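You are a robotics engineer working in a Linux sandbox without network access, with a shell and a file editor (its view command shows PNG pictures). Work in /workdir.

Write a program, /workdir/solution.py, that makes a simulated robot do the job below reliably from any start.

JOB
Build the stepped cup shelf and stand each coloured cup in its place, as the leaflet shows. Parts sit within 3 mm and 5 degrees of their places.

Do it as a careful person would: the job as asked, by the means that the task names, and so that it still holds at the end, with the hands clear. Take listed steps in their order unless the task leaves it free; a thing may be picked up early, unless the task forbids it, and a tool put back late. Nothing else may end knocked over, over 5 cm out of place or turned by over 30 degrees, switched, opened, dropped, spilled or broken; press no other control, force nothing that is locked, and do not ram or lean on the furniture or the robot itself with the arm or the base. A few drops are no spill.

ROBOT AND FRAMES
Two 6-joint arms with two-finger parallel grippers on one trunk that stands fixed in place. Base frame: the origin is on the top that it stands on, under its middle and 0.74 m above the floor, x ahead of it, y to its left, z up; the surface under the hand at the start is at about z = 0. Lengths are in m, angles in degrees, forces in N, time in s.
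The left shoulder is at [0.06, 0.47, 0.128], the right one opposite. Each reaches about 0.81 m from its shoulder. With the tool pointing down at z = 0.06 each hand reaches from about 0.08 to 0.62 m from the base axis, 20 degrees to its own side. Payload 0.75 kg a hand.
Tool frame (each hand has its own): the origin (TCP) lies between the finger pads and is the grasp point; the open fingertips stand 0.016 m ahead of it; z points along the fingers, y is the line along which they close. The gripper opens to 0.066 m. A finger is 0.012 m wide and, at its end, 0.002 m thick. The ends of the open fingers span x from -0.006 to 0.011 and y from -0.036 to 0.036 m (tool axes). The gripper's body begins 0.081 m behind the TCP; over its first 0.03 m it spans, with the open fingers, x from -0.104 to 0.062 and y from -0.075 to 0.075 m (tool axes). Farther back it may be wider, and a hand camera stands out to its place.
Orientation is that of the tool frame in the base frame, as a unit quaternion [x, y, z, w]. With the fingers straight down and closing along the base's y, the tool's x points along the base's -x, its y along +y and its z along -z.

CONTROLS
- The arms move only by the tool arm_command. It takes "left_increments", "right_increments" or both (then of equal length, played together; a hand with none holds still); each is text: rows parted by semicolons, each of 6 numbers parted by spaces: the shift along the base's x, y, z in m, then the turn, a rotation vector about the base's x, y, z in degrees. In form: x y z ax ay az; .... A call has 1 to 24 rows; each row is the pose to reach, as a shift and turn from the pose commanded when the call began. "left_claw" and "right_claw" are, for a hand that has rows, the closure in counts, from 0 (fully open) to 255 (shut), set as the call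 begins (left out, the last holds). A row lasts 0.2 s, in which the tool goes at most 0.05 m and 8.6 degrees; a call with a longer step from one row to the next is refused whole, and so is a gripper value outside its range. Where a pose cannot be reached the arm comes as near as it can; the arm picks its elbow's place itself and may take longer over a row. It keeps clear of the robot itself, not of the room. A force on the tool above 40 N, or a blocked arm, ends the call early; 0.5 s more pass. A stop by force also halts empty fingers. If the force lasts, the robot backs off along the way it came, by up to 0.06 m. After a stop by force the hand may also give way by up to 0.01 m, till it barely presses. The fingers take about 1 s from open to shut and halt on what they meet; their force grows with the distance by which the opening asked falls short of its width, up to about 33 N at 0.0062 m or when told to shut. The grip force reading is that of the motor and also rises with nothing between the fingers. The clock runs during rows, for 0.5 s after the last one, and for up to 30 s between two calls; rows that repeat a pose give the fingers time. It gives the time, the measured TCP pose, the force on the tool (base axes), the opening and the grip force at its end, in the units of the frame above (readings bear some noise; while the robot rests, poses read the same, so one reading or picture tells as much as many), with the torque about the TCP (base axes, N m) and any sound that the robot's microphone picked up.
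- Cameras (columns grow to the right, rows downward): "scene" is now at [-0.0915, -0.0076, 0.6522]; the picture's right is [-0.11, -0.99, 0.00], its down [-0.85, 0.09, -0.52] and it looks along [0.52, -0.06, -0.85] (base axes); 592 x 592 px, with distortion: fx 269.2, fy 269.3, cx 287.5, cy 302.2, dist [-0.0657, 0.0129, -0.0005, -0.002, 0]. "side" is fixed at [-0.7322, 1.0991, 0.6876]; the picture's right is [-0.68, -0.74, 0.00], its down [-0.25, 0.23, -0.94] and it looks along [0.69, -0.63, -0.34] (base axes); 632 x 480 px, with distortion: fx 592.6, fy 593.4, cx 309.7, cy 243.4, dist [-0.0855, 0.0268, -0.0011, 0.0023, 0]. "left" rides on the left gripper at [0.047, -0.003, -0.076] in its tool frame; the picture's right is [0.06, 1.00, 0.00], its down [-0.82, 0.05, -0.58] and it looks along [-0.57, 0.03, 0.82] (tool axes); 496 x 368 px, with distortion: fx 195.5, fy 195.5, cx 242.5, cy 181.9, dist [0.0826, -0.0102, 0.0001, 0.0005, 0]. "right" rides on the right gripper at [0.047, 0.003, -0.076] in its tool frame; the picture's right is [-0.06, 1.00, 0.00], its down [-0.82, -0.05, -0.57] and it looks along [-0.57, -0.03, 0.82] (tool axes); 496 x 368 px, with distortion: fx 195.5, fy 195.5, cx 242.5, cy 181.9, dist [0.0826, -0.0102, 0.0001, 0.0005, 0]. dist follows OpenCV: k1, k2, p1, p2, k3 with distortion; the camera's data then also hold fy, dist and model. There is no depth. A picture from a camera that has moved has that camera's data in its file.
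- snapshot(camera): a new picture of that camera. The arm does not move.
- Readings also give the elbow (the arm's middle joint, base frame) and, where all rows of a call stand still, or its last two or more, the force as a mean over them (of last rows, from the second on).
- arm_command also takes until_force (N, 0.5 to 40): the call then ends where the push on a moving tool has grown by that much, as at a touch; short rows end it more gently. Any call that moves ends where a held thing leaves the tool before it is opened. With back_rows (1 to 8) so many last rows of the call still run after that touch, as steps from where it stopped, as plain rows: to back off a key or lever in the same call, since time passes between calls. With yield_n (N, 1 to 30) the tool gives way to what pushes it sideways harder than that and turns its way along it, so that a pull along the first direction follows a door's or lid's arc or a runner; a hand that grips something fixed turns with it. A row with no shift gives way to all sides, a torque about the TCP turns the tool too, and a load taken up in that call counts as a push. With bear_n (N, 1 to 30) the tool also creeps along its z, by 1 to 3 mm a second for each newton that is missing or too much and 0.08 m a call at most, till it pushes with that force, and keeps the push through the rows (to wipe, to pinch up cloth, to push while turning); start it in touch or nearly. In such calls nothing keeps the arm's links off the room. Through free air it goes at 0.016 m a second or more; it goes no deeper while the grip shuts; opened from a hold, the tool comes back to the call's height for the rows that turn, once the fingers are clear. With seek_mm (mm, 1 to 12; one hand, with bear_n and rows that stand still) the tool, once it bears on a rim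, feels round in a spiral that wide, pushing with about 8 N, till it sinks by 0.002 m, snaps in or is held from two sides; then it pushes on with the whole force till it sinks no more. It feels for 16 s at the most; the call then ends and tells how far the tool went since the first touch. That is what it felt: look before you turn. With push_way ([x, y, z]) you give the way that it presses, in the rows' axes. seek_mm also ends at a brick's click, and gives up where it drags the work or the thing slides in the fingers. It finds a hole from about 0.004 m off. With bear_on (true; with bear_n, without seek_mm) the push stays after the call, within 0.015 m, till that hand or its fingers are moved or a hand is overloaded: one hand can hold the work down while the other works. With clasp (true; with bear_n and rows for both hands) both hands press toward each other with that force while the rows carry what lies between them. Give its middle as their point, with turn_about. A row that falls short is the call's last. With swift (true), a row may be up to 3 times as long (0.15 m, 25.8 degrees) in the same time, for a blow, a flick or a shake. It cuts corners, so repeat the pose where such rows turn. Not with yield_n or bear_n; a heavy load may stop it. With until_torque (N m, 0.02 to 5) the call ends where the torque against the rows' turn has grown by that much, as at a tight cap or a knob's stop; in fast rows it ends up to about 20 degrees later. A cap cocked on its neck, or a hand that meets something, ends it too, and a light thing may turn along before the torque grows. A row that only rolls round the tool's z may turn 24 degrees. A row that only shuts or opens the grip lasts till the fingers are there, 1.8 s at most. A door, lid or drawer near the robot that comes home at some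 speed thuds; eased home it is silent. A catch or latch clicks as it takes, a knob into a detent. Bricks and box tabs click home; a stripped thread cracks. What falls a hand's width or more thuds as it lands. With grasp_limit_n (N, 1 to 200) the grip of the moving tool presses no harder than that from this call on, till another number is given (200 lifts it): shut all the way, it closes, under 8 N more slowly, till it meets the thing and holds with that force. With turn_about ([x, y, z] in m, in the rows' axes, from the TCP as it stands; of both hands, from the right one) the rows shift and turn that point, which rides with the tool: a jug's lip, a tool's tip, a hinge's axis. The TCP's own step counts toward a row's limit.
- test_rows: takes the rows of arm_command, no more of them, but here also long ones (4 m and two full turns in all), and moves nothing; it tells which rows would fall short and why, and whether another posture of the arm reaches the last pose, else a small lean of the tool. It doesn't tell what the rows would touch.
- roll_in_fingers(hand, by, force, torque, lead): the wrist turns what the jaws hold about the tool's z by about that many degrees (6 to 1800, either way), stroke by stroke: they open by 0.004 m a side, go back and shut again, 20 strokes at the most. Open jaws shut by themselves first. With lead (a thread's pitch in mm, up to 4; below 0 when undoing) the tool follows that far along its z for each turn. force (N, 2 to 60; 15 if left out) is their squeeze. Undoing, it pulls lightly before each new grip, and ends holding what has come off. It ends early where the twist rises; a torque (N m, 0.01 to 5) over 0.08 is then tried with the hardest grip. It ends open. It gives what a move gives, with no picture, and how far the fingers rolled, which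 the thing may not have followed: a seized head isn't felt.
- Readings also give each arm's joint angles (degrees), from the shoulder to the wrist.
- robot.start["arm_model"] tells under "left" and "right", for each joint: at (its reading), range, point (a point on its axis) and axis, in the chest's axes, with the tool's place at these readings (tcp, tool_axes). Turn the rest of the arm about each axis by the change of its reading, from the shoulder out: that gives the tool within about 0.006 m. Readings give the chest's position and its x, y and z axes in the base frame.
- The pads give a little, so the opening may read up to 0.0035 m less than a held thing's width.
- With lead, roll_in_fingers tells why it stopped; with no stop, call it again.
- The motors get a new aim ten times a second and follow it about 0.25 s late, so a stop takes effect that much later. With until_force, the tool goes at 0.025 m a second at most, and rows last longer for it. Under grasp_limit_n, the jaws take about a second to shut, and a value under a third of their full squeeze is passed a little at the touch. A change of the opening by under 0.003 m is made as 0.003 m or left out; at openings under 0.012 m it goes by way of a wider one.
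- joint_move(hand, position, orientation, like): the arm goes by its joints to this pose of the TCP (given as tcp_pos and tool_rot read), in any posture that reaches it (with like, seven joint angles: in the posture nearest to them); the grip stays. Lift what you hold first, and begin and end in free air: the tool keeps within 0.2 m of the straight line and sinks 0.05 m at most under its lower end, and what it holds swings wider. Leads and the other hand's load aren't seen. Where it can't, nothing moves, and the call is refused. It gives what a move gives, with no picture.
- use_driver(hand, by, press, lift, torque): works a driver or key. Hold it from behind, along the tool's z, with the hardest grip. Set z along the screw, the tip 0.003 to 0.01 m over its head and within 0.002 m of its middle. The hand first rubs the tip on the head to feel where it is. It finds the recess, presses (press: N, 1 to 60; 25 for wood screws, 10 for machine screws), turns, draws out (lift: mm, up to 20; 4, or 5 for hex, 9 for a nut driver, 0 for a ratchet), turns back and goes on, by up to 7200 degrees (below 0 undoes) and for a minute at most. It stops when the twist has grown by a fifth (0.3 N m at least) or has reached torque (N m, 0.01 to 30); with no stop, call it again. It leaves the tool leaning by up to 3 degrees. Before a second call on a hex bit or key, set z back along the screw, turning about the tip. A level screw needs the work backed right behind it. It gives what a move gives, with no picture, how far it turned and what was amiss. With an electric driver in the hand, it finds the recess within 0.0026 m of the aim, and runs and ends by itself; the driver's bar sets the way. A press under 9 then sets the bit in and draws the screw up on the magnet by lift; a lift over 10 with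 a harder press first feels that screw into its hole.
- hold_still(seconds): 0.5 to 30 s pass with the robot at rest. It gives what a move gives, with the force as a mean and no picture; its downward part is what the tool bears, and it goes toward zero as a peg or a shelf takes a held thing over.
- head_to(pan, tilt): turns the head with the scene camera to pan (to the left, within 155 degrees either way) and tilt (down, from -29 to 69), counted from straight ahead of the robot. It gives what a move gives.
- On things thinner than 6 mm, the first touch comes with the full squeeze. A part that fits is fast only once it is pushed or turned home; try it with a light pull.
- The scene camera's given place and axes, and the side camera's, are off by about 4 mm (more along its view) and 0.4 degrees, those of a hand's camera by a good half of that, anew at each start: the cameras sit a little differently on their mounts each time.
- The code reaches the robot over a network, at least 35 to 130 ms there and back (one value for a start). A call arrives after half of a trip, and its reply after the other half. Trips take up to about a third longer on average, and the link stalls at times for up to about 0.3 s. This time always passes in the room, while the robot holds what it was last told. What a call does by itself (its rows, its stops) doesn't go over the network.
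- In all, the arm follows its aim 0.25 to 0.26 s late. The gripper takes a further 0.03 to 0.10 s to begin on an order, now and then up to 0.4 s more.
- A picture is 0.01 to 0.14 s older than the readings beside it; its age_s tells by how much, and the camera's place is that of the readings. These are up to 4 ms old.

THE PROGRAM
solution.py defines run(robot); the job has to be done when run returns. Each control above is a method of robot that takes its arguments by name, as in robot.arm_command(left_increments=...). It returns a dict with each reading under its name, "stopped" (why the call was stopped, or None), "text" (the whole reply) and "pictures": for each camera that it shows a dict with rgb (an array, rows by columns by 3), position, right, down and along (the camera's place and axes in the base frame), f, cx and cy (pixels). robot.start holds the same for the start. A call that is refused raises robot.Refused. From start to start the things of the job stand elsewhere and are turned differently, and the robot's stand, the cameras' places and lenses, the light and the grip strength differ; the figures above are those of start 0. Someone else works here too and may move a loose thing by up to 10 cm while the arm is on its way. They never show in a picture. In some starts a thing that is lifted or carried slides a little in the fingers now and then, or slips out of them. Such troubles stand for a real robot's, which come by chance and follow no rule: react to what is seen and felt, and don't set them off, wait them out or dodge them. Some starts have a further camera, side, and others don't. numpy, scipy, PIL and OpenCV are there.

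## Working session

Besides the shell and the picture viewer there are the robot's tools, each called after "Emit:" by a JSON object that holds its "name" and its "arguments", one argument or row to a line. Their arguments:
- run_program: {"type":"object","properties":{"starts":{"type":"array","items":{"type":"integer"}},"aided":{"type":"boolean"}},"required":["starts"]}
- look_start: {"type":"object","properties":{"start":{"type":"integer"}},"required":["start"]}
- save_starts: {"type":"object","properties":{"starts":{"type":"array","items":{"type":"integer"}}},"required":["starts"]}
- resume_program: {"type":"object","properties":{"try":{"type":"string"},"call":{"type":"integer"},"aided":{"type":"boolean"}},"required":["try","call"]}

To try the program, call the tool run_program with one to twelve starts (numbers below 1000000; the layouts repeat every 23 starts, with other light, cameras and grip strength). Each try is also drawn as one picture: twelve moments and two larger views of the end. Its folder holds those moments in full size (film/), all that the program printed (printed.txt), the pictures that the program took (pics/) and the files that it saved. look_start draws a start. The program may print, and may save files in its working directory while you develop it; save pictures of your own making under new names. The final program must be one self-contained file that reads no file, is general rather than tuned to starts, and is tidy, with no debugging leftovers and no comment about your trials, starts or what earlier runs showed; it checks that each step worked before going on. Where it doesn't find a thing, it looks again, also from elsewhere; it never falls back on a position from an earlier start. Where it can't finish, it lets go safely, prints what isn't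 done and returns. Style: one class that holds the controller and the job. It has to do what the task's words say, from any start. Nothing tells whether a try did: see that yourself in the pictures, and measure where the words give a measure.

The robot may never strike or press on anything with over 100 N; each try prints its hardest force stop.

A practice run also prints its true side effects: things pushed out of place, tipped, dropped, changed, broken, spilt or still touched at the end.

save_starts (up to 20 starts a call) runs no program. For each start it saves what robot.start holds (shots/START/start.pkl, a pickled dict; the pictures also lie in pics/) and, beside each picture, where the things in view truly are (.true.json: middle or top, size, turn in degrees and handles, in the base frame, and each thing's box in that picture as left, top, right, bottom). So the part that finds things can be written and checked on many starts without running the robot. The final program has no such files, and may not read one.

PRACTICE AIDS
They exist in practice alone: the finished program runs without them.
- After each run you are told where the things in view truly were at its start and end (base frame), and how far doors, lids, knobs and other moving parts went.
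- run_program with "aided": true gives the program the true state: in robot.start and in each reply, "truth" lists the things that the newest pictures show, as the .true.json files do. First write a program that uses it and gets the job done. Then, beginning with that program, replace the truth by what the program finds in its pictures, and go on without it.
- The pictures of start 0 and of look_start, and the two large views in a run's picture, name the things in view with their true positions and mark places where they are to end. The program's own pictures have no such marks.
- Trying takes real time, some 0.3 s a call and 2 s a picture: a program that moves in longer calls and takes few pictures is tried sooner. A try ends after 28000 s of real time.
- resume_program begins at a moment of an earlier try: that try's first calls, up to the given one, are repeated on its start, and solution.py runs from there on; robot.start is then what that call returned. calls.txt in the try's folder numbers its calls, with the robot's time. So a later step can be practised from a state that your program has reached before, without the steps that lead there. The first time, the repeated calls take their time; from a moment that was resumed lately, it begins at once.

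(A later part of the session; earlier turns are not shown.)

```bash
cd /workdir && cat src/e_arm.py
```

```text
    # ------------------------------------------------------------------ the arms

    def make_arm(self, name, side):
        arm = Record(name=name, shoulder=pose(60, 470 * side, 128), offsets=np.zeros(12), bias=np.zeros(6),
                     shifts=[], held=None, grip=None, spot=None, setbacks=0, adrift=False, aim=np.zeros(3))
        self.heed(arm, self.robot.start)
        arm.mount = inv(self.frames(arm, arm.joints)[-1]) @ self.make_view(self.robot.start["pictures"][name]).eye
        arm.command = self.frames(arm, arm.joints - self.sag(arm, arm.joints))[-1]
        return arm

    @staticmethod
    def frames(arm, joints):
        frames = [arm.shoulder]
        for (link, axis), angle in zip(LINKS, joints):
            frames.append(frames[-1] @ pose(*link, *np.eye(3)[axis] * angle))
        return frames[1:]

    @staticmethod
    def inverse(arm, tool):
        """The joint angles for a pose; out of reach, the elbow's angle leaves its range."""
        wrist = tool[:3, 3] - LINKS[5][0][2] * tool[:3, 2] - arm.shoulder[:3, 3]
        (ahead, _, rise), lower = LINKS[2][0], LINKS[3][0][2] + LINKS[4][0][2]
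        upper, skew = np.hypot(ahead, rise), np.arctan2(ahead, rise)
        bend = np.arccos(np.clip((wrist @ wrist - upper ** 2 - lower ** 2) / (2 * upper * lower), -1, 1))
        lean = np.arctan2(norm(wrist[:2]), wrist[2]) - np.arctan2(lower * np.sin(bend), upper + lower * np.cos(bend))
        waist, shoulder, elbow = np.degrees([np.arctan2(wrist[1], wrist[0]), lean - skew, bend + skew])
        rest = (pose(rz=waist) @ pose(ry=shoulder + elbow)).T @ tool
        return np.r_[waist, shoulder, elbow, np.degrees([np.arctan2(rest[1, 2], rest[0, 2]),
                                                         np.arccos(np.clip(rest[2, 2], -1, 1)),
                                                         np.arctan2(rest[2, 1], -rest[2, 0])])]

    def sag(self, arm, joints):
        """How far the soft joints give under the arm's weight."""
        frames = self.frames(arm, joints)
        moment = 0.4 * np.cross(frames[5][:3, 2], (0, 0, -1))
        upper, lower = np.sin(np.radians([joints[1] + 11, joints[1] + joints[2]]))
        return np.array([0, 1.2 * upper + 0.6 * lower, 0.5 * lower, moment @ frames[3][:3, 2], moment @ frames[4][:3, 1], 0])

    def tool(self, arm, offsets=None):
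        """Where the tool truly is, as far as the pictures have told."""
        offsets = arm.offsets if offsets is None else offsets
        return self.frames(arm, arm.joints + offsets[:6])[-1] @ pose(*offsets[6:])

    def solve(self, arm, tool):
        """What the joints read when the tool truly has this pose."""
        return self.inverse(arm, tool @ pose(*-arm.offsets[6:])) - arm.offsets[:6]

    def heed(self, arm, reply):
        read = pose(*np.multiply(reply[arm.name + "_tcp_pos"], 1000))
        read[:3, :3] = Rotation.from_quat(reply[arm.name + "_tool_rot"]).as_matrix()
        arm.joints, arm.width = self.inverse(arm, read), reply[arm.name + "_width"] * 1000
        if arm.held:
            arm.held.pose = self.tool(arm) @ arm.grip

    @staticmethod
    def rows(arm, poses):
        """The argument that commands the poses, one to a row."""
        rows = [np.r_[(aim - arm.command)[:3, 3] / 1000, numbers(aim @ inv(arm.command))[3:]] for aim in poses]
        return {arm.name + "_increments": "; ".join(" ".join(f"{number:.5f}" for number in row) for row in rows)}

    def send(self, arm, poses, **options):
        for first in range(0, len(poses), 24):
            batch = poses[first:first + 24]
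            reply = self.robot.arm_command(**self.rows(arm, batch), **options)
            self.heed(arm, reply)
            arm.command = batch[-1]
            if reply["stopped"] or "out of reach" in reply["text"]:
                arm.command, arm.adrift = self.frames(arm, arm.joints)[-1], True
                raise RuntimeError(f"the {arm.name} arm has stopped short: {reply['stopped'] or 'out of reach'}")

    def drive(self, arm, path):
        """Runs the arm through joint readings, commanding as much more as weight and friction take."""
        poses, push, path = [arm.command], np.zeros(6), np.clip(path, *JOINT_RANGE)
        for before, joints in zip([arm.joints, *path], path):
            push = np.clip(push + 4 * (joints - before), -FRICTION, FRICTION)
            aim = self.frames(arm, joints - self.sag(arm, joints) + arm.bias + push)[-1]
            poses += between(poses[-1], aim, 45, 8)
        self.send(arm, poses[1:])
        if norm((self.frames(arm, arm.joints)[-1] - self.frames(arm, path[-1])[-1])[:3, 3]) > 28:
            arm.adrift = True
            raise RuntimeError(f"the {arm.name} arm is held up")

    def follow(self, arm, stops, step=15):
        """Moves the tool on straight lines through the poses."""
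        stops = [self.tool(arm), *stops]
        self.drive(arm, [self.solve(arm, tool) for a, b in zip(stops, stops[1:]) for tool in between(a, b, step, 4)])

    def miss(self, arm, target):
        """How far what the hand holds, or else the fingertips, are from where the target pose puts them."""
        points = moved(arm.grip, self.shapes[arm.held.kind].points) if arm.held else grid((0,), (-30, 30), (16,))
        error = moved(self.tool(arm), points) - moved(target, points)
        return norm(error[:, :2], axis=1).max(), error[:, 2].mean()

    def settle(self, arm, target, tolerance, depth=2.0):
        """Moves through free air to the pose, and again while the readings are too far off, sideways or in height."""
        blocked = 0
        for attempt in range(10):
            self.follow(arm, [target])
            aside, above = self.miss(arm, target)
            if max(aside / tolerance, abs(above) / depth) < 1 + 0.25 * max(attempt - 4, 0):
                return
            blocked = blocked + 1 if above > 5 else 0
            if blocked > 2:
                break
            if blocked < 2:
                arm.bias = np.clip(arm.bias + 0.3 * np.clip(self.solve(arm, target) - arm.joints, -1, 1), -1, 1)
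        if blocked or aside > 4:
            raise RuntimeError(f"the {arm.name} hand does not get to its place")

    def claw(self, arm, opening, force=200):
        self.send(arm, [arm.command], grasp_limit_n=force, **{arm.name + "_claw": round(255 * (1 - opening / OPENING))})

    # ------------------------------------------------------------------ keeping clear

    def obstacles(self, parts):
        """The planes of all the parts' solids, the table and the walls, and where each solid's planes begin."""
        solids = [planes @ inv(part.pose) for part in parts for planes in self.shapes[part.kind].solids]
        solids += [np.array([[-x, -y, 0, 10 - offset]]) for x, y, offset in self.walls] + [np.array([[0, 0, 1, 20]])]
        return np.vstack(solids), np.cumsum([0] + [len(planes) for planes in solids[:-1]])

    @staticmethod
    def gaps(points, obstacles):
        """How far the points stay from each solid."""
        planes, starts = obstacles
        return np.maximum.reduceat(planes[:, :3] @ points.T + planes[:, 3:], starts).min(1)

    def hand_points(self, opening, kind=None, grip=None):
        """Points all over the gripper and what it holds, in the tool's frame."""
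        fingers = [grid((low, high), side * (opening / 2 + np.array([0, thick])), (z,))
                   for low, high, thick, z in FINGER_BODY for side in (1, -1)]
        load = [moved(grip, self.shapes[kind].points[::14])] if kind else []
        return np.vstack([*fingers, *load, GRIPPER_BODY])

    def clearance(self, arm, joints, points, obstacles):
        frames = self.frames(arm, joints + arm.offsets[:6])
        return self.gaps(np.vstack([moved(frames[5], points), moved(frames[3], FOREARM)]), obstacles).min()

    def slack(self, joints):
        return min((joints - JOINT_RANGE[0]).min(), (JOINT_RANGE[1] - joints).min())

    def ease(self, arm, tool, points, obstacles, lifts=(0, HOVER)):
        """How well the tool can take a pose and rise from it: 1 with room to spare, below 0 not at all."""
        postures = [self.solve(arm, pose(z=lift) @ tool) for lift in lifts]
        ease = min(1, *(self.slack(joints) / 15 for joints in postures))
        if ease > 0:
            ease = min(ease, *((self.clearance(arm, joints, points, obstacles) - 2) / 15 for joints in postures))
        return ease

    def raised(self, arm, tool, height):
        """The joints for the pose lifted to a height, and drawn toward the shoulder as far as that takes."""
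        tool = pose(z=max(height - tool[2, 3], 0)) @ tool
        inward = (arm.shoulder - tool)[:2, 3]
        for _ in range(40):
            if self.solve(arm, tool)[2] > JOINT_RANGE[0, 2]:
                break
            tool = pose(*inward * 0.015) @ tool
        return np.clip(self.solve(arm, tool), *JOINT_RANGE)

    def way(self, arm, target, height):
        """The joint readings on the way to a pose: up to a height, across and down."""
        stops = [arm.joints, self.raised(arm, self.tool(arm), height), self.raised(arm, target, height), self.solve(arm, target)]
        path = [joints for a, b in zip(stops, stops[1:])
                for joints in np.linspace(a, b, 2 + int(norm((b - a) / (3, 3, 3.3, 5, 5, 5))))[1:]]
        return path[:-1] + [(path[-2] + path[-1]) / 2, path[-1]]

    def permitted(self, arm, tool):
        """Whether the robot lets the tool come this near to its own shoulder, with a margin."""
        inward, key = (arm.shoulder - tool)[:2, 3], (arm.name, *self.solve(arm, tool).round())
        if norm(inward) < 290 and key not in self.permits:
            path = np.array(self.way(arm, pose(*6 * inward / norm(inward)) @ tool, 200))
            poses = [self.frames(arm, joints)[-1] for joints in path[np.linspace(0, len(path) - 1, 24).astype(int)]]
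            self.permits[key] = "robot's body" not in self.robot.test_rows(**self.rows(arm, poses))["text"]
        return self.permits.get(key, True)

    def travel(self, arm, target, lowest=100):
        """Brings the tool to a pose, over the height at which it keeps clearest of everything."""
        if arm.adrift:
            self.take_bearings(arm)
        if not np.allclose(target, self.parking(arm)):
            self.park(self.arms[arm is self.arms[0]])
        points = self.hand_points(arm.width, arm.held and arm.held.kind, arm.grip)
        obstacles, ways = self.obstacles(self.without(arm.held)), []
        for height in range(lowest, 400, 35):
            path = self.way(arm, target, height)
            room = np.array([self.clearance(arm, joints, points, obstacles) for joints in path])
            ways.append(((np.maximum(30 - room, 0) ** 3).sum() / 100 + len(path), room.min(), path))
            if room.min() > 30:
                break
        _, self.note3, path = min(ways, key=lambda way: way[0])
        self.drive(arm, path)

    def take_bearings(self, arm):
        """After a stop the commanded pose is not known; a small move by the joints sets it."""
        joints = np.clip(self.inverse(arm, pose(z=10) @ arm.command), *JOINT_RANGE)
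        aim = self.frames(arm, joints)[-1]
        self.heed(arm, self.robot.joint_move(hand=arm.name, position=(aim[:3, 3] / 1000).tolist(),
                                             orientation=Rotation.from_matrix(aim[:3, :3]).as_quat().tolist(),
                                             like=np.insert(joints, 2, 0).tolist()))
        arm.command, arm.adrift = aim, False

    @staticmethod
    def parking(arm):
        return pose(PARKING[0], PARKING[1] * np.sign(arm.shoulder[1, 3]), PARKING[2], ry=180)

    def parked(self, arm):
        return norm((self.tool(arm) - self.parking(arm))[:3, 3]) < 30

    def park(self, arm):
        """Takes the arm out of the other's way and out of the head camera's view."""
        if not self.parked(arm):
            self.travel(arm, self.parking(arm), 100 if self.table is not None else 300)

    # ------------------------------------------------------------------ the hand cameras

    def hand_view(self, arm):
        """A picture from the hand, with the fingers masked; the first ones tell how the camera sits."""
        view = self.make_view(self.robot.snapshot(camera=arm.name)["pictures"][arm.name])
        arm.joints = self.inverse(arm, view.eye @ inv(arm.mount))
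        tool = self.tool(arm)
        if arm.width > OPENING - 0.5 and len(arm.shifts) < 3:
            view.eye = tool @ arm.mount
            result = self.refit(view, [Record(kind="fingers", pose=tool)], (2.5, 2.5, 2.5, 0, 0, 0), frame=tool)
            if result.match > 0.45:
                arm.shifts.append(numbers(inv(result.places[0]) @ tool)[:3])
        view.eye = tool @ pose(*np.median(arm.shifts or [(0, 0, 0)], 0)) @ arm.mount
        for piece, side in product(FINGER_SHADE, (1, -1)):
            self.cover(view, view.free, moved(tool, np.add(piece, (0, arm.width / 2, 0)) * (1, side, 1)))
        return view

    def register(self, arm, view):
        """Sets the camera's pose by the shelf, and learns the arm's offsets from that as a Kalman filter does."""
        shelf, tool, own = self.those("built"), self.tool(arm), np.arange(12) + 12 * (arm is self.arms[1])
        by_arm, by_shelf = np.zeros((2, 6, 27))
        by_arm[:, own] = np.transpose([numbers(inv(self.tool(arm, arm.offsets + change)) @ tool) for change in np.eye(12)])
        by_shelf[[0, 1, 5], [24, 25, 26]] = 1
        drift = np.r_[np.zeros(24), 0.1, 0.1, 0.03]
        drift[own] = ARM_DRIFT
        root = np.linalg.cholesky(self.covariance + np.diag(drift ** 2))
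        result = self.fit(view, shelf, [(tool, by_arm @ root), (pose(*self.plinth.pose[:3, 3]), by_shelf @ root)])
        if result.count < 40 or result.match < 0.25:
            return False
        camera = inv(tool) @ view.eye
        self.covariance = root @ result.spread @ root.T
        for each, change in zip(self.arms, (root @ result.state)[:24].reshape(2, 12)):
            each.offsets += change
        for part in shelf:
            part.pose = result.motions[1] @ part.pose
        view.eye = self.tool(arm) @ camera
        return True

    def doubt_shelf(self, shift):
        """Allows for the shelf having shifted by about so much."""
        self.covariance[24:, 24:] += np.diag((shift, shift, shift / 3.5)) ** 2

    def see_grip(self, arm, view):
        """Measures how the held part sits in the fingers, in which it may have turned or slid down."""
        tool, part, best = self.tool(arm), arm.held, 0.17
        believed, doubt = tool @ arm.grip, np.array((4, 0.8, 5, 1, 1.5 if part.kind in CUPS else 4, 1))
        for drop, scale in ((0, 1), (0, 2.5), (8, 1.5), (16, 1.5), (24, 1.5)):
            model = Record(kind=part.kind, pose=pose(z=-drop) @ believed)
            result = self.refit(view, [model], doubt * scale, [part], tool @ pose(z=8))
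            if result.match > best + 0.08:
                best, arm.grip = result.match, inv(tool) @ result.places[0]
            if best > 0.45:
                break
        part.pose = tool @ arm.grip

    def look(self, arm, *focus):
        """Takes a picture from the hand and brings what is held, the shelf and the loose things nearby up to date.

        The parts in focus are left to the caller, but for the plinth: that has to be seen.
        """
        view = self.hand_view(arm)
        if arm.held:
            self.see_grip(arm, view)
        wanted = any(part is self.plinth for part in focus)
        near = self.site is not None and not self.shelf_lost and norm((self.plinth.pose - view.eye)[:2, 3]) < 380
        view.shelf_seen = (wanted or near) and self.register(arm, view)
        if wanted and not view.shelf_seen and not self.shelf_sure:
            self.shelf_lost = True
            raise RuntimeError("the shelf is not where it was")
        if arm.held:
            arm.held.pose = self.tool(arm) @ arm.grip
        for group in [self.those("racked"), *([part] for part in self.those("loose"))]:
            if any(norm((part.pose - view.eye)[:3, 3]) < 330 for part in group) and all(part is not group[0] for part in focus):
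                result = self.refit(view, group, (6, 6, 1.5, 0.7, 0.7, 2))
                if result.count > 25 and result.match > 0.35:
                    for part, place in zip(group, result.places):
                        part.pose = place
        return view
```

```bash
cd /workdir && cat src/f_plan.py src/g_job.py
```

```text
    # ------------------------------------------------------------------ planning

    @staticmethod
    def seat(step):
        """Where the step's part belongs, in the plinth's frame."""
        kind, x, tier = STEPS[step]
        return pose(x, 0, 12 + TIER * tier + (28 if kind == "upright" else -6 if kind in BOARDS else 15.3))

    @staticmethod
    def grasps(kind, shifts):
        """Poses of the tool in a part's frame, closing across its width, each with its lean and its shift along the part."""
        height = 2 if kind in CUPS else 4.5 if kind in BOARDS else 8
        leans, rolls = range(-30 if kind in BOARDS else 0, 41, 10), (0, 180) if kind in ("long", "medium") else (0,)
        return [(lean, shift, pose(shift, 0, height, rz=roll) @ pose(ry=180 - lean) @ pose(-2.5, 0, -8))
                for lean, roll, shift in product(leans, rolls, shifts)]

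    def best_turn(self, arm, kind, place, grasp, obstacles, near=None):
        """Of the turns that leave the part as it is, the one that suits the arm best, and its ease.

        Among turns that suit about as well, the one nearest to these joint angles is taken.
        """
        turns = range(0, 360, 15) if kind in CUPS else (0,) if kind in ("long", "medium") else (0, 180)
        points, options, best = self.hand_points(OPENING), [], (-np.inf, -np.inf, 0)
        for turn in turns:
            joints = self.solve(arm, place @ pose(rz=turn) @ grasp)
            options.append((self.slack(joints) / 15, 0 if near is None else norm(joints - near) / 1500, turn))
        for slack, detour, turn in sorted(options, reverse=True):
            if min(slack, 1) - detour > best[0]:
                ease = self.ease(arm, place @ pose(rz=turn) @ grasp, points, obstacles)
                best = max(best, (ease - detour, ease, turn), key=lambda entry: entry[0])
        return best[1:]

    def plan(self, part, start, goal, others, shifts=(0,)):
        """The best way to carry a part between two poses among the other parts, or None.

        A hand that leans far sees little of what lies under it, and a grasp that has failed is avoided.
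        """
        obstacles, plans = self.obstacles(others), []
        for arm, (lean, shift, grasp) in product(self.arms, self.grasps(part.kind, shifts)):
            taking, turn = self.best_turn(arm, part.kind, start, grasp, obstacles)
            putting, end_turn = self.best_turn(arm, part.kind, goal, grasp, obstacles) if taking > 0 else (0, 0)
            cost = np.exp(-3 * taking) + np.exp(-3 * putting) + 0.003 * abs(lean - 10) + 0.012 * max(lean - 15, 0)
            cost += abs(shift) / 200 + 0.12 * part.failures.count((arm.name, lean))
            if putting > 0:
                plans.append(Record(arm=arm, part=part, grasp=grasp, turn=turn, ease=min(taking, putting), lean=lean, cost=cost,
                                    tools=(start @ pose(rz=turn) @ grasp, goal @ pose(rz=end_turn) @ grasp)))
        plans.sort(key=lambda plan: plan.cost)
        return next((plan for plan in plans if all(self.permitted(plan.arm, tool) for tool in plan.tools)), None)

    def plan_later(self, part, start):
        """The way to carry a part to its seat when its turn has come and the shelf has grown."""
        shelf = [Record(kind=STEPS[step][0], pose=self.site @ self.seat(step)) for step in range(part.step)]
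        others = [other for other in self.without(part) if other.state == "fixed"
                  or other.state != "built" and (other.step or len(STEPS) - 4) > part.step]
        return self.plan(part, start, self.site @ self.seat(part.step), [Record(kind="plinth", pose=self.site), *shelf, *others])

    def plan_aside(self, part, reserved, limit):
        """A bare spot clear of the reserved plinth poses, from which building in costs under the limit, and the way there."""
        free = cv2.dilate(np.uint8(self.bare | self.clutter), np.ones((7, 7))) & ~self.clutter
        for other in self.without(part) + [Record(kind="plinth", pose=place) for place in reserved]:
            for piece in self.shapes[other.kind].pieces:
                cells = (moved(other.pose, piece)[:, :2] - (MAP_X[0, 0], MAP_Y[0, 0])) / CELL
                cv2.fillConvexPoly(free, cv2.convexHull(cells[:, ::-1].round().astype(np.int32)), 0)
        room = cv2.distanceTransform(np.pad(free, 1), cv2.DIST_L2, 5)[1:-1, 1:-1] * CELL
        half = BOARDS[part.kind][0] / 2 - 20 if part.kind in BOARDS else 0
        spots = grid(range(-20, 460, 20), range(-560, 440, 20), range(0, 360, 15) if half else (0,))
        along = np.c_[np.cos(np.radians(spots[:, 2])), np.sin(np.radians(spots[:, 2]))]
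        axis = spots[:, None, :2] + along[:, None] * np.linspace(-half, half, 9)[:, None]
        margin = self.sample(room, (axis - (MAP_X[0, 0], MAP_Y[0, 0]))[..., ::-1] / CELL).min(1)
        cost = norm(spots[:, :2] - part.pose[:2, 3], axis=1) + 5 * np.maximum(65 - margin, 0)
        cost += 0.5 * norm(spots[:, :2] - self.site[:2, 3], axis=1) + 30 * (1 - along @ part.pose[:2, 0]) * (half > 0)
        cost[(margin < (46 if half else 42)) | (norm(np.abs(spots[:, :2]) - self.arms[0].shoulder[:2, 3], axis=1) < 250)] = np.inf
        best = None
        for _ in range(30):
            if np.isinf(cost.min()):
                break
            x, y, turn = spots[cost.argmin()]
            cost[(norm(spots[:, :2] - (x, y), axis=1) < 45) & (along @ along[cost.argmin()] > 0.7)] = np.inf
            spot = pose(x, y, self.shapes[part.kind].height / 2, rz=turn)
            later = self.plan_later(part, spot)
            shifts = {0, half // 2, -half // 2}
            plan = later and later.cost < limit and self.plan(part, part.pose, spot, self.without(part), shifts)
            if plan and (best is None or plan.cost + later.cost < best[0]):
                best = plan.cost + later.cost, plan, spot
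            if plan and later.cost < (0.4 if part.kind in CUPS else 0.3):
                break
        return best and best[1:]

    def plan_slide(self):
        """The plinth's ways to where both arms reach, the best first: its poses, and the loose parts in the way."""
        start, others, ways = self.plinth.pose, self.without(self.plinth), []
        obstacles = [self.obstacles([other]) for other in others]
        footprint = grid(np.linspace(-155, 155, 13), np.linspace(-52, 52, 5), (-4, 10))

        def gaps(points):
            return np.array([self.gaps(points, each)[:len(self.shapes[other.kind].solids)].min()
                             for other, each in zip(others, obstacles)])

        wanted = np.minimum(gaps(moved(start, footprint)) - 2, 14)
        for x, side, powers in product(SITE_X, (1, -1), ((1, 1, 1), *permutations((1, 1, 2.5)), *permutations((1, 2.5, 2.5)))):
            way = np.array([x, SITE_Y + 10 * side, 90 * side]) - (*start[:2, 3], heading(start))
            way[2] = (way[2] + 180) % 360 - 180
            path = [pose(dx, dy) @ start @ pose(rz=turn) for dx, dy, turn in way * np.linspace(0, 1, 13)[:, None] ** powers]
            points = np.vstack([moved(place, footprint) for place in path])
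            lack = wanted - gaps(points)
            touched = self.sample(np.uint8(self.clutter), ((points[:, :2] - (MAP_X[0, 0], MAP_Y[0, 0])) / CELL)[None, :, ::-1])
            cost = norm(way[:2]) / 150 + abs(way[2]) / 60 + 0.3 * touched.sum() + 0.1 * np.ptp(powers)
            cost += sum((1 if other.kind in CUPS else 2.5) if other.state == "loose" else 1 + short
                        for other, short in zip(others, lack) if short > 0)
            ways.append((cost, path, [other for other, short in zip(others, lack) if short > 0 and other.state == "loose"]))
        return [way[1:] for way in sorted(ways, key=lambda way: way[0])]

    def plan_stroke(self, path):
        """The arm and the pinch on one of the plinth's ends with which it follows the path farthest, and how far."""
        obstacles, points, strokes = self.obstacles(self.without(self.plinth)), self.hand_points(20), []
        for arm, end, roll, lean in product(self.arms, (1, -1), (90, -90), (0, 15, -15)):
            pinch = pose(143.25 * end, 0, 5.5, rz=roll) @ pose(ry=180 - lean) @ pose(-3, 0, -16)
            eases, before = [], self.solve(arm, path[0] @ pinch)
            for place in path:
                ease, joints = self.ease(arm, place @ pinch, points, obstacles), self.solve(arm, place @ pinch)
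                if ease < 0.15 or np.abs(joints - before).max() > 60:
                    break
                eases, before = eases + [ease], joints
            pull, aside, _ = moved(inv(path[0]) @ path[-1], (143 * end, 0, 0)) - (143 * end, 0, 0)
            merit = 0.7 * (pull * end > 0) + min(abs(aside) / 20, 3) - abs(lean) / 15
            if len(eases) > 1:
                strokes.append((len(eases) + min(eases) + merit, arm, pinch, len(eases)))
        return strokes and max(strokes, key=lambda stroke: stroke[0])[1:]

    # ------------------------------------------------------------------ handling parts

    def find(self, group, rests):
        """Looks for parts that are not where they were, from one place after another."""
        if not any(self.locate(view, group, rests) for view in self.overviews()):
            raise RuntimeError(f"the {group[0].kind} part is nowhere to be seen")

    def find_part(self, part):
        part.state = "loose"
        self.find([part], [pose(z=6, ry=90) if part.kind == "upright" else pose(z=self.shapes[part.kind].height / 2)])

    def inspect(self, arm, part):
        """Measures a part from close by, and tells whether it lies as was believed."""
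        view = self.look(arm, *[part] * (part.state == "loose"))
        doubt = (2, 2, 1, 2, 2, 2) if part.state == "racked" else (8, 8, 5, 4, 4, 3) if part.kind in BOARDS else (8, 8, 3, 1, 1, 0)
        result = self.measure(view, part, doubt)
        if result.match < 0.25:
            self.find_part(part)
            raise RuntimeError(f"the {part.kind} part has moved")
        change, part.pose = numbers(inv(part.pose) @ result.places[0]), result.places[0]
        return norm(change[:3]) < 10 and norm(change[3:]) < 5

    def pick(self, plan):
        arm, part, grasp = plan.arm, plan.part, plan.grasp
        part.pose = part.pose @ pose(rz=plan.turn)
        self.travel(arm, part.pose @ pose(z=HOVER) @ grasp)
        while not self.inspect(arm, part):
            hover = part.pose @ pose(z=HOVER) @ grasp
            change = numbers(inv(self.tool(arm)) @ hover)
            if norm(change[3:]) > 20 or self.ease(arm, part.pose @ grasp, self.hand_points(OPENING), self.obstacles(self.without(part))) < 0.1:
                raise RuntimeError(f"the {part.kind} part lies otherwise than planned")
            self.follow(arm, [hover])
        self.settle(arm, part.pose @ pose(z=36) @ grasp, 1.3)
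        self.follow(arm, [part.pose @ grasp], 12)
        if self.miss(arm, part.pose @ grasp)[1] > 4.5:
            raise RuntimeError(f"a finger came down on something beside the {part.kind} part")
        self.claw(arm, 0, CUP_GRIP if part.kind in CUPS else 200)
        if abs(arm.width - (39 if part.kind in CUPS else 57)) > 4:
            raise RuntimeError(f"the fingers have missed the {part.kind} part")
        tool = self.tool(arm)
        slid = numbers(inv(tool) @ part.pose @ grasp)
        arm.held, arm.grip, part.state = part, pose(slid[0], 0, slid[2], ry=slid[4]) @ inv(grasp), "held"
        part.origin = tool @ arm.grip
        self.follow(arm, [pose(z=HOVER) @ tool], 12)

    def release(self, arm):
        """Opens the hand and lifts it clear."""
        if arm.held:
            arm.held.state, arm.held = "loose", None
        self.claw(arm, OPENING)
        self.follow(arm, [pose(z=HOVER) @ self.tool(arm)], 12)

    def put(self, arm):
        """Sets the held part down on the spot that the arm is bound for or, if there is none, in its seat."""
        part, spot, obstacles = arm.held, arm.spot, self.obstacles(self.without(arm.held))
        joined = part.kind == "upright" and (spot is None or abs(spot[2, 2]) > 0.9) or part.kind in BOARDS and spot is None

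        def goal():
            return pose(*arm.aim * (not joined)) @ self.plinth.pose @ self.seat(part.step) if spot is None else spot

        def tool(lift, x=0, y=0, spin=0):
            return pose(z=lift) @ goal() @ pose(x, y, rz=spin + turn) @ inv(arm.grip)

        def height():
            return self.miss(arm, tool(0))[1]

        _, turn = self.best_turn(arm, part.kind, goal(), inv(arm.grip), obstacles, arm.joints)
        # A board hides what lies under it, so the hand looks from beside the shelf.
        aside = max((75, -75) if joined and part.kind in BOARDS else (0,),
                    key=lambda y: self.ease(arm, tool(38, 0, y), self.hand_points(OPENING), obstacles, (0,)))
        self.travel(arm, tool(38, 0, aside))
        for offer in OFFERS if joined else OFFERS[:1]:
            if arm.width < 30:
                raise RuntimeError(f"the {part.kind} part has slipped out")
            self.look(arm, *[self.plinth] * (spot is None))
            if spot is not part.origin and self.slack(self.solve(arm, tool(0))) < -1:
                break
            if not joined:
                self.settle(arm, tool(1.5), 0.6 if spot is None else 2, 1.3)
                return self.let_go(arm)
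            if aside:
                self.follow(arm, [tool(28, *offer)])
            # The first push is a light one, so that a tenon that misses its slot does no harm.
            self.settle(arm, tool(15.5, *offer), 0.8)
            self.follow(arm, [tool(3, *offer)], 4)
            if height() < 9:
                self.follow(arm, [tool(-2.5, *offer)], 4)
            if height() < 4:
                return self.let_go(arm)
            self.doubt_shelf(0.4)
            self.follow(arm, [tool(30, *offer), tool(38, 0, aside)])
        arm.spot = part.origin
        raise RuntimeError(f"the {part.kind} part does not go home")

    def let_go(self, arm):
        """Releases a part that has been set down; in its seat it counts as built in if it is seen to sit there."""
        part = arm.held
        self.release(arm)
        if arm.spot is not None:
            return
        for shift in ((0, 0, 0), (0, 40, 25), (0, -80, 0)):
            if any(shift):
                self.follow(arm, [pose(*self.plinth.pose[:3, :3] @ shift) @ self.tool(arm)])
            result = self.refit(self.look(arm, part), [part], (2, 2, 2, 1, 1, 0) if part.kind in CUPS else (2, 2, 3, 2, 2, 2))
            if result.match > 0.25:
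                break
        else:
            return self.find_part(part)
        part.pose, seat = result.places[0], self.plinth.pose @ self.seat(part.step)
        error, tilt = (part.pose - seat)[:3, 3], norm(part.pose[:2, 2])
        self.note5 = (inv(seat) @ part.pose)[:3, 3], np.degrees(part.pose[:2, 2])
        if part.kind in CUPS and norm(error[:2]) < 4:
            arm.aim[:2] -= 0.35 * error[:2]
        if norm(error[:2]) < (1.6 if part.kind in CUPS else 4) and -6 < error[2] < 4 and tilt < 0.07:
            part.pose, part.state = seat, "built"

    def carry(self, plan, spot=None):
        plan.arm.spot, plan.arm.setbacks = spot, 0
        plan.part.failures.append((plan.arm.name, plan.lean))
        self.pick(plan)
        self.put(plan.arm)
        plan.part.failures.pop()

    def put_aside(self, part, reserved, limit=np.inf):
        """Moves a part to a better spot on the table, and tells whether there was one."""
        found = self.plan_aside(part, reserved, limit)
        if found:
            self.carry(*found)
        return bool(found)

    def build_in(self, step):
        """Tells whether the step is done; if it is not, carries its part to the seat."""
        if any(part.step == step for part in self.those("built")):
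            return True
        kind, seat = STEPS[step][0], self.plinth.pose @ self.seat(step)
        choice = [part for part in self.those("loose", "racked") if part.kind == kind and (kind == "upright" or part.step == step)]
        choice.sort(key=lambda part: (part.state != "loose", norm((part.pose - self.plinth.pose)[:2, 3])))
        plan = next(filter(None, (self.plan(part, part.pose, seat, self.without(part)) for part in choice)), None)
        if not plan:
            choice[0].step = step
            if not self.put_aside(choice[0], [self.site]):
                raise RuntimeError(f"neither hand gets at the {kind} part")
            return False
        plan.part.step = step
        if kind in BOARDS:
            # With the hand still empty, a look from where the board is to go tells how the arm errs there.
            _, turn = self.best_turn(plan.arm, kind, seat, plan.grasp, self.obstacles(self.parts))
            self.travel(plan.arm, seat @ pose(z=35, rz=turn) @ plan.grasp)
            self.look(plan.arm, self.plinth)
        self.carry(plan)
        return False

    # ------------------------------------------------------------------ the plinth

    def hover_over_shelf(self, arm, distance, lean, roll):
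        toward = (self.plinth.pose - arm.shoulder)[:2, 3]
        top, azimuth = max(part.pose[2, 3] for part in self.those("built")), np.degrees(np.arctan2(toward[1], toward[0]))
        tool = pose(*self.plinth.pose[:2, 3], 0.7 * top, rz=azimuth) @ pose(ry=180 - lean - max(norm(toward) - 600, 0) / 12)
        tool = tool @ pose(rz=roll) @ pose(*-arm.mount[:3, 3] - distance * SIGHT)
        self.travel(arm, self.frames(arm, self.raised(arm, tool, 0) + arm.offsets[:6])[-1], 205)

    def calibrate(self, arm):
        """Looks at the plinth from several sides, which tells how far the arm's readings are off."""
        for viewpoint in VIEWPOINTS:
            self.hover_over_shelf(arm, *viewpoint)
            view = self.look(arm, self.plinth)
        if self.measure(view, self.plinth, (1, 1, 1, 0.3, 0.3, 0.3)).places[0][:2, 0] @ self.plinth.pose[:2, 0] < 0:
            self.plinth.pose = self.plinth.pose @ pose(rz=180)
        return True

    def find_shelf(self):
        """Finds the shelf anew after it has shifted: near where it was, or else anywhere."""
        arm = min(self.arms, key=lambda arm: (bool(arm.held), norm((self.tool(arm) - self.plinth.pose)[:2, 3])))
        self.doubt_shelf(5)
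        self.hover_over_shelf(arm, *VIEWPOINTS[0])
        if not self.register(arm, self.hand_view(arm)):
            shelf, before = [self.plinth, *(part for part in self.those("built") if part is not self.plinth)], self.plinth.pose
            rests = [pose(z=12) @ inv(before) @ part.pose for part in shelf]
            self.find(shelf, rests)
            base = upright_at(self.plinth.pose, 0) @ pose(rz=180 * (self.plinth.pose[:2, 0] @ before[:2, 0] < 0))
            for part, rest in zip(shelf, rests):
                part.pose = base @ rest
            self.hover_over_shelf(arm, *VIEWPOINTS[0])
            self.look(arm, self.plinth)
        self.shelf_lost, self.shelf_sure = False, True

    def slide_plinth(self):
        """Tells whether both arms reach the plinth; if not, clears a part out of its way or pulls at one end."""
        (x, y), side = self.plinth.pose[:2, 3], self.plinth.pose[1, 0]
        if SITE_X[0] - 20 < x < SITE_X[-1] + 25 and abs(y - SITE_Y - 10 * side) < 28 and abs(side) > 0.975:
            self.site = self.plinth.pose
            return True
        for path, in_the_way in self.plan_slide():
            self.site = path[-1]
            if in_the_way and self.put_aside(in_the_way[0], path):
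                return False
            stroke = not in_the_way and self.plan_stroke(path)
            if stroke:
                self.drag(path, *stroke)
                return False
        raise RuntimeError("the plinth cannot be moved within reach of both hands")

    def drag(self, path, arm, pinch, count):
        """Pinches the plinth between its end and the end slot, and draws it along the path."""
        self.travel(arm, pose(z=35) @ self.plinth.pose @ pinch)
        self.look(arm, self.plinth)
        self.claw(arm, 19.5)
        self.settle(arm, pose(z=13) @ self.plinth.pose @ pinch, 0.9)
        self.follow(arm, [self.plinth.pose @ pinch], 6)
        if self.miss(arm, self.plinth.pose @ pinch)[1] > 3.5:
            raise RuntimeError("the finger has missed the plinth's slot")
        self.claw(arm, 0)
        self.shelf_lost = True
        self.follow(arm, [place @ pinch for place in path[1:count]], 10)
        self.follow(arm, [self.tool(arm)])
        self.plinth.pose = upright_at(self.tool(arm) @ inv(pinch), 12)
        self.claw(arm, 17)
        self.recover()

    def make_room(self):
        """Moves a part that the grown shelf would keep the hands from; tells whether there is none."""
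        for part in self.those("loose"):
            plan = self.plan_later(part, part.pose)
            cost = plan.cost if plan else np.inf
            if cost > (0.5 if part.kind in CUPS else 0.4) and self.put_aside(part, [self.site], cost - 0.12):
                return False
        return True

    # ------------------------------------------------------------------ the job

    def recover(self):
        """Gets the hands clear, finds what has been lost, and puts down what is still held."""
        for arm in self.arms:
            part = arm.held
            if part and arm.width < 30:
                fallen = norm((part.pose - part.origin)[:2, 3]) > 25
                self.release(arm)
                part.pose = part.origin
                if fallen:
                    self.find_part(part)
            elif not self.parked(arm):
                if not part and arm.width > 30:
                    self.claw(arm, OPENING)
                self.follow(arm, [pose(z=40) @ self.tool(arm)], 8)
                if not part:
                    self.claw(arm, OPENING)
        if self.shelf_lost:
            self.find_shelf()
        for arm in self.arms:
            if arm.held:
                arm.setbacks += 1
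                if arm.setbacks > 2:
                    if arm.spot is not None:
                        self.clutter |= np.hypot(MAP_X - arm.spot[0, 3], MAP_Y - arm.spot[1, 3]) < 10
                    arm.spot = arm.held.origin
                self.put(arm)

    def persist(self, attempt, *arguments, tries=12):
        """Repeats an attempt till it tells that it is done, and recovers from whatever goes wrong in it."""
        trouble = None
        for _ in range(tries):
            try:
                self.shelf_sure = False
                if trouble:
                    self.recover()
                trouble = None
                if attempt(*arguments):
                    return
            except (RuntimeError, self.robot.Refused) as error:
                trouble = error
        raise RuntimeError(trouble or "it takes too many tries")

    def assign(self):
        """Gives each cup and board its step; of the white cups the one nearer the shelf goes first."""
        for part in sorted(self.those("loose"), key=lambda part: norm(part.pose[:2, 3] - (SITE_X[1], SITE_Y))):
            taken = [other.step for other in self.parts]
            part.step = next(step for step, (kind, _, _) in enumerate(STEPS) if kind == part.kind and step not in taken)

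    def build(self):
        if self.table is None:
            self.survey()
            self.assign()
            for arm in self.arms[::-1]:
                self.persist(self.calibrate, arm)
        if len(self.those("built")) == 1:
            self.persist(self.slide_plinth, tries=24)
            self.persist(self.make_room)
        for step in range(len(STEPS)):
            self.persist(self.build_in, step)
        for arm in self.arms:
            self.park(arm)
```

```bash
cd /workdir && cat src/z_dbg.py mk.py ed.py lg.sh; ls runs
```

```text
# ---------------------------------------------------------------- DEBUG
import sys, pickle, time, base64, zlib, traceback
np.set_printoptions(precision=1, suppress=True, linewidth=220)
LOG = open("log.txt", "w")


class Spy:
    def __init__(s, robot, count):
        s.r, s.start, s.Refused, s.n, s.last, s.truth, s.pics, s.calls = robot, robot.start, robot.Refused, count, robot.start, robot.start.get("truth"), 0, []

    def __getattr__(s, name):
        def call(**k):
            try:
                r = getattr(s.r, name)(**k)
            except s.r.Refused as e:
                s.n += 1
                log("REFUSED", name, e)
                raise
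            s.n += 1
            s.calls.append((s.n, name, k, {a: b for a, b in r.items() if a not in ("pictures", "text")}))
            if "left_tcp_pos" in r: s.last = r
            if name == "snapshot": s.truth = r.get("truth"); s.picture = r["pictures"][k["camera"]]
            if r.get("stopped") or "sound" in r: log("STOP", name, r.get("stopped"), r.get("sound"))
            elif name in ("arm_command", "test_rows"):
                for line in r["text"].split("\n"):
                    if any(w in line for w in ("short", "commanded", "reach", "sound", "thud")) and (name == "arm_command" or "body" in line): log("TEXT", name, line[:200])
            return r
        return call


def log(*a):
    print(f"[{SPY.n} {SPY.last.get('t', 0):.0f}]", *a, file=LOG, flush=True)


class Debug(ShelfBuilder):
    fits = []

    def fit(self, view, parts, blocks, ignored=()):
        r = super().fit(view, parts, blocks, ignored)
        if not hasattr(view, "fits"): view.fits = []
        view.fits.append(r)
        if view is getattr(self, "lastview", None) and r.count and sys._getframe(2).f_code.co_name not in ("slots", "locate") and sys._getframe(3).f_code.co_name != "locate" and sys._getframe(4).f_code.co_name != "locate":
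            log("   fit", parts[0].kind, len(parts), "m%.2f n%.0f" % (r.match, r.count), "" if r.edge is None else numbers(inv(parts[0].pose) @ r.places[0]))
        return r

    def flush(self):
        view = getattr(self, "lastview", None)
        if view is not None:
            im = cv2.resize((255 * (view.image / 255.) ** 0.7).astype(np.uint8), None, fx=2, fy=2, interpolation=cv2.INTER_CUBIC)
            for f in getattr(view, "fits", []):
                if f.edge is not None:
                    for p, g in zip(f.edge.pixels, f.edge.votes / f.edge.weight):
                        cv2.circle(im, tuple(((p + 0.5) * 8 - 2).round().astype(int)), 4, (0, 255, 0) if g > 0.25 else (0, 120, 255), -1, cv2.LINE_AA, 2)
            cv2.putText(im, str(view.number), (5, 25), 0, 0.9, (255, 0, 255), 2)
            cv2.imwrite(f"o{view.number:04d}.jpg", im[:, :, ::-1], [cv2.IMWRITE_JPEG_QUALITY, 88])
        self.lastview = None

    def state(self):
        return {k: v for k, v in self.__dict__.items() if k not in ("robot", "shapes", "lastview")}

    def make_view(self, picture):
        self.flush()
        view = super().make_view(picture)
        view.number = SPY.n
        if hasattr(self, "covariance"):
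            self.lastview = view
            small = {k: v for k, v in self.state().items() if k not in ("table", "bare", "clutter")}
            pickle.dump((picture, small, SPY.truth), open(f"p{SPY.n:04d}.pkl", "wb"))
        return view

    def look(self, arm, *a, **k):
        view = super().look(arm, *a, **k)
        log("  look", arm.name, "shelf", getattr(view, "shelf_seen", None), "off", arm.offsets, "w%.1f" % arm.width)
        T = [t for t in SPY.truth or [] if "plinth" in t["name"]]
        if T:
            P = pose(*np.multiply(T[0]["centre"], 1000), rz=T[0]["yaw"])
            if P[:2, 0] @ self.plinth.pose[:2, 0] < 0: P = P @ pose(rz=180)
            log("   plinth true-est", numbers(inv(self.plinth.pose) @ P)[[0, 1, 2, 5]])
        if arm.held and SPY.truth:
            t = min(SPY.truth, key=lambda t: norm(np.multiply(t["centre"], 1000) - arm.held.pose[:3, 3]))
            log("   held true-est", inv(self.plinth.pose)[:3, :3] @ (np.multiply(t["centre"], 1000) - arm.held.pose[:3, 3]), "yaw %.0f/%.1f tilt %s/%.1f" % (t["yaw"], heading(arm.held.pose), t["tilt"], np.degrees(np.arccos(min(1, abs(arm.held.pose[2, 2]))))))
        return view

    def travel(self, arm, target, *a):
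        super().travel(arm, target, *a)
        log("  travel", arm.name, target[:3, 3], "room %.0f" % self.note3)

    def settle(self, arm, target, *a):
        n = SPY.n
        try:
            super().settle(arm, target, *a)
        finally:
            log("  settle", SPY.n - n, np.array(self.miss(arm, target)))

    def follow(self, arm, stops, *a):
        super().follow(arm, stops, *a)
        if a: log("  follow", len(stops), "miss", np.array(self.miss(arm, stops[-1])), "F", np.array(SPY.last[arm.name + "_contact_force"]))

    def claw(self, arm, *a):
        super().claw(arm, *a)
        log("  claw", a, "w%.1f" % arm.width, "f", SPY.last[arm.name + "_grasp_force"])

    def pick(self, plan):
        log("PICK", plan.part.kind, plan.arm.name, "lean", plan.lean, "ease %.2f cost %.2f" % (plan.ease, plan.cost), plan.part.pose[:3, 3])
        return super().pick(plan)

    def put(self, arm, *a):
        log("PUT", arm.held.kind, "" if arm.spot is None else arm.spot[:3, 3])
        return super().put(arm, *a)

    def let_go(self, arm):
        self.note5, part = None, arm.held
        super().let_go(arm)
        if arm.spot is None: log("SITS", part.kind, part.state == "built", None if self.note5 is None else np.r_[self.note5[0], self.note5[1]])

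    def measure(self, view, part, *a):
        r = super().measure(view, part, *a)
        if len(self.note2) > 1 and sys._getframe(1).f_code.co_name != "locate": log("   measure", part.kind, self.note2)
        return r

    def locate(self, view, group, *a):
        r = super().locate(view, group, *a)
        log("  locate", group[0].kind, r, self.note, group[0].pose[:3, 3])
        return r

    def recover(self):
        log("RECOVER")
        try:
            super().recover()
        except RuntimeError as e:
            log("TROUBLE in recover", e)
            print(f"[{SPY.n}] recover", str(e)[:70])
            raise

    def persist(self, attempt, *arguments, **k):
        def logged(*a):
            self.flush()
            if attempt.__name__ == "build_in" and any(part.step == a[0] for part in self.those("built")): return True
            log("=====", attempt.__name__, *[getattr(x, "name", x) for x in a], "cpu %.0f" % time.process_time())
            pickle.dump((self.state(), attempt.__name__, a), open(f"s{SPY.n:04d}.pkl", "wb"))
            try:
                return attempt(*a)
            except RuntimeError as e:
                log("TROUBLE", e)
                print(f"[{SPY.n}]", attempt.__name__[:5], *[getattr(x, "name", x) for x in a], str(e).replace("the ", "").replace("arm did not get there: stopped in", "")[:70])
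                raise
        return super().persist(logged, *arguments, **k)


def check(T, b):
    P = [t for t in T if "plinth" in t["name"]]
    if not P: return
    P = pose(*np.multiply(P[0]["centre"], 1000), rz=P[0]["yaw"])
    if P[:2, 0] @ b.plinth.pose[:2, 0] < 0: P = P @ pose(rz=180)
    seats = np.array([b.seat(i)[:3, 3] for i in range(len(STEPS))])
    def errs(P): return [(t, min((moved(inv(P), np.multiply(t["centre"], 1000)) - s for s in seats), key=norm)) for t in T if "plinth" not in t["name"]]
    P = min((P @ pose(rz=a) for a in np.arange(-.5, .51, .1)), key=lambda P: sum(min(norm(e), 3) ** 2 for t, e in errs(P) if "cup" not in t["name"]))
    log("CHECK", *(f"{t['name'].split()[1][:3]}{e}t{t['tilt']}" for t, e in errs(P)))
    print("worst cup %.1f wood %.1f" % tuple(max([0] + [norm(e) for t, e in errs(P) if ("cup" in t["name"]) == c]) for c in (True, False)), "tilt", max(t["tilt"] for t in T), "built", len(b.those("built")) - 1)


def run(robot):
    global SPY
    SPY = Spy(robot, RESUME[0] if RESUME else 0)
    if RESUME:
        b = Debug.__new__(Debug)
        b.robot, b.shapes = SPY, b.make_shapes()
        state, name, a = pickle.loads(zlib.decompress(base64.b64decode(RESUME[1])))
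        b.__dict__.update(state)
    else:
        b = Debug(SPY)
    try:
        b.build()
    except Exception:
        log(traceback.format_exc()); print("FAILED", traceback.format_exc()[-150:])
    if SPY.truth is not None:
        SPY.snapshot(camera="scene")
        check(SPY.truth, b)
    b.flush()
    log("FINAL", b.plinth.pose[:3, 3], heading(b.plinth.pose))
    log("END cpu %.0f" % time.process_time())
    print("calls", SPY.n, "t", SPY.last.get("t"))
    pickle.dump(SPY.calls, open("calls.pkl", "wb"))
import sys,glob,base64,zlib,re
import dev
src=open('core.py').read()
if sys.argv[1:2]==['final']:
    src+=open('src/z_run.py').read()
else:
    res='None'
    if len(sys.argv)>2:
        d=glob.glob(f'runs/{sys.argv[1]}*')[0]; n=int(sys.argv[2])
        res=repr((n,base64.b64encode(zlib.compress(open(f'{d}/s{n:04d}.pkl','rb').read())).decode()))
    src+=open('src/z_dbg.py').read()+f'\nRESUME = {res}\n'
open('solution.py','w').write(src)
def sub(f,a,b,c=1):
    s=open('/workdir/src/'+f).read(); assert a in s,(f,a); open('/workdir/src/'+f,'w').write(s.replace(a,b) if c==0 else s.replace(a,b,c))
def swap(f,start,end,new):
    s=open('/workdir/src/'+f).read(); i=s.index(start); j=len(s) if end is None else s.index(end,i+1); open('/workdir/src/'+f,'w').write(s[:i]+new+s[j:])
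#!/bin/bash
# lg.sh run from to [pattern to drop]
d=$(ls -d runs/$1* | head -1)
awk -v a=$2 -v b=$3 '{n=substr($1,2)+0; if(n>=a&&n<=b)print}' $d/log.txt | grep -v " n0 $" | grep -Ev "${4:-zzzz}" | sed -E 's/^\[([0-9]+) [0-9]+\]/\1/; s/ +/ /g; s/\[ /[/g; s/ \]/]/g; s/-0\.( |\])/0\1/g; s/\.( |\])/\1/g' | cut -c1-150
003_start10
004_start0
005_start18
006_start18
007_start0
007_start19
007_start6
008_start0
009_start0
010_start0
010_start6
011_start0
011_start1
011_start10
011_start11
011_start2
011_start3
011_start4
011_start5
011_start6
011_start7
011_start8
011_start9
012_start12
012_start13
012_start14
012_start15
012_start16
012_start17
012_start18
012_start19
012_start20
012_start21
012_start22
013_start0
014_start0
014_start1
014_start2
014_start3
014_start4
014_start5
014_start6
014_start7
015_start0
015_start1
015_start2
015_start3
015_start5
015_start6
015_start7
015_start8
016_start1
017_start0
017_start1
017_start10
017_start11
017_start3
017_start4
017_start6
017_start9
```

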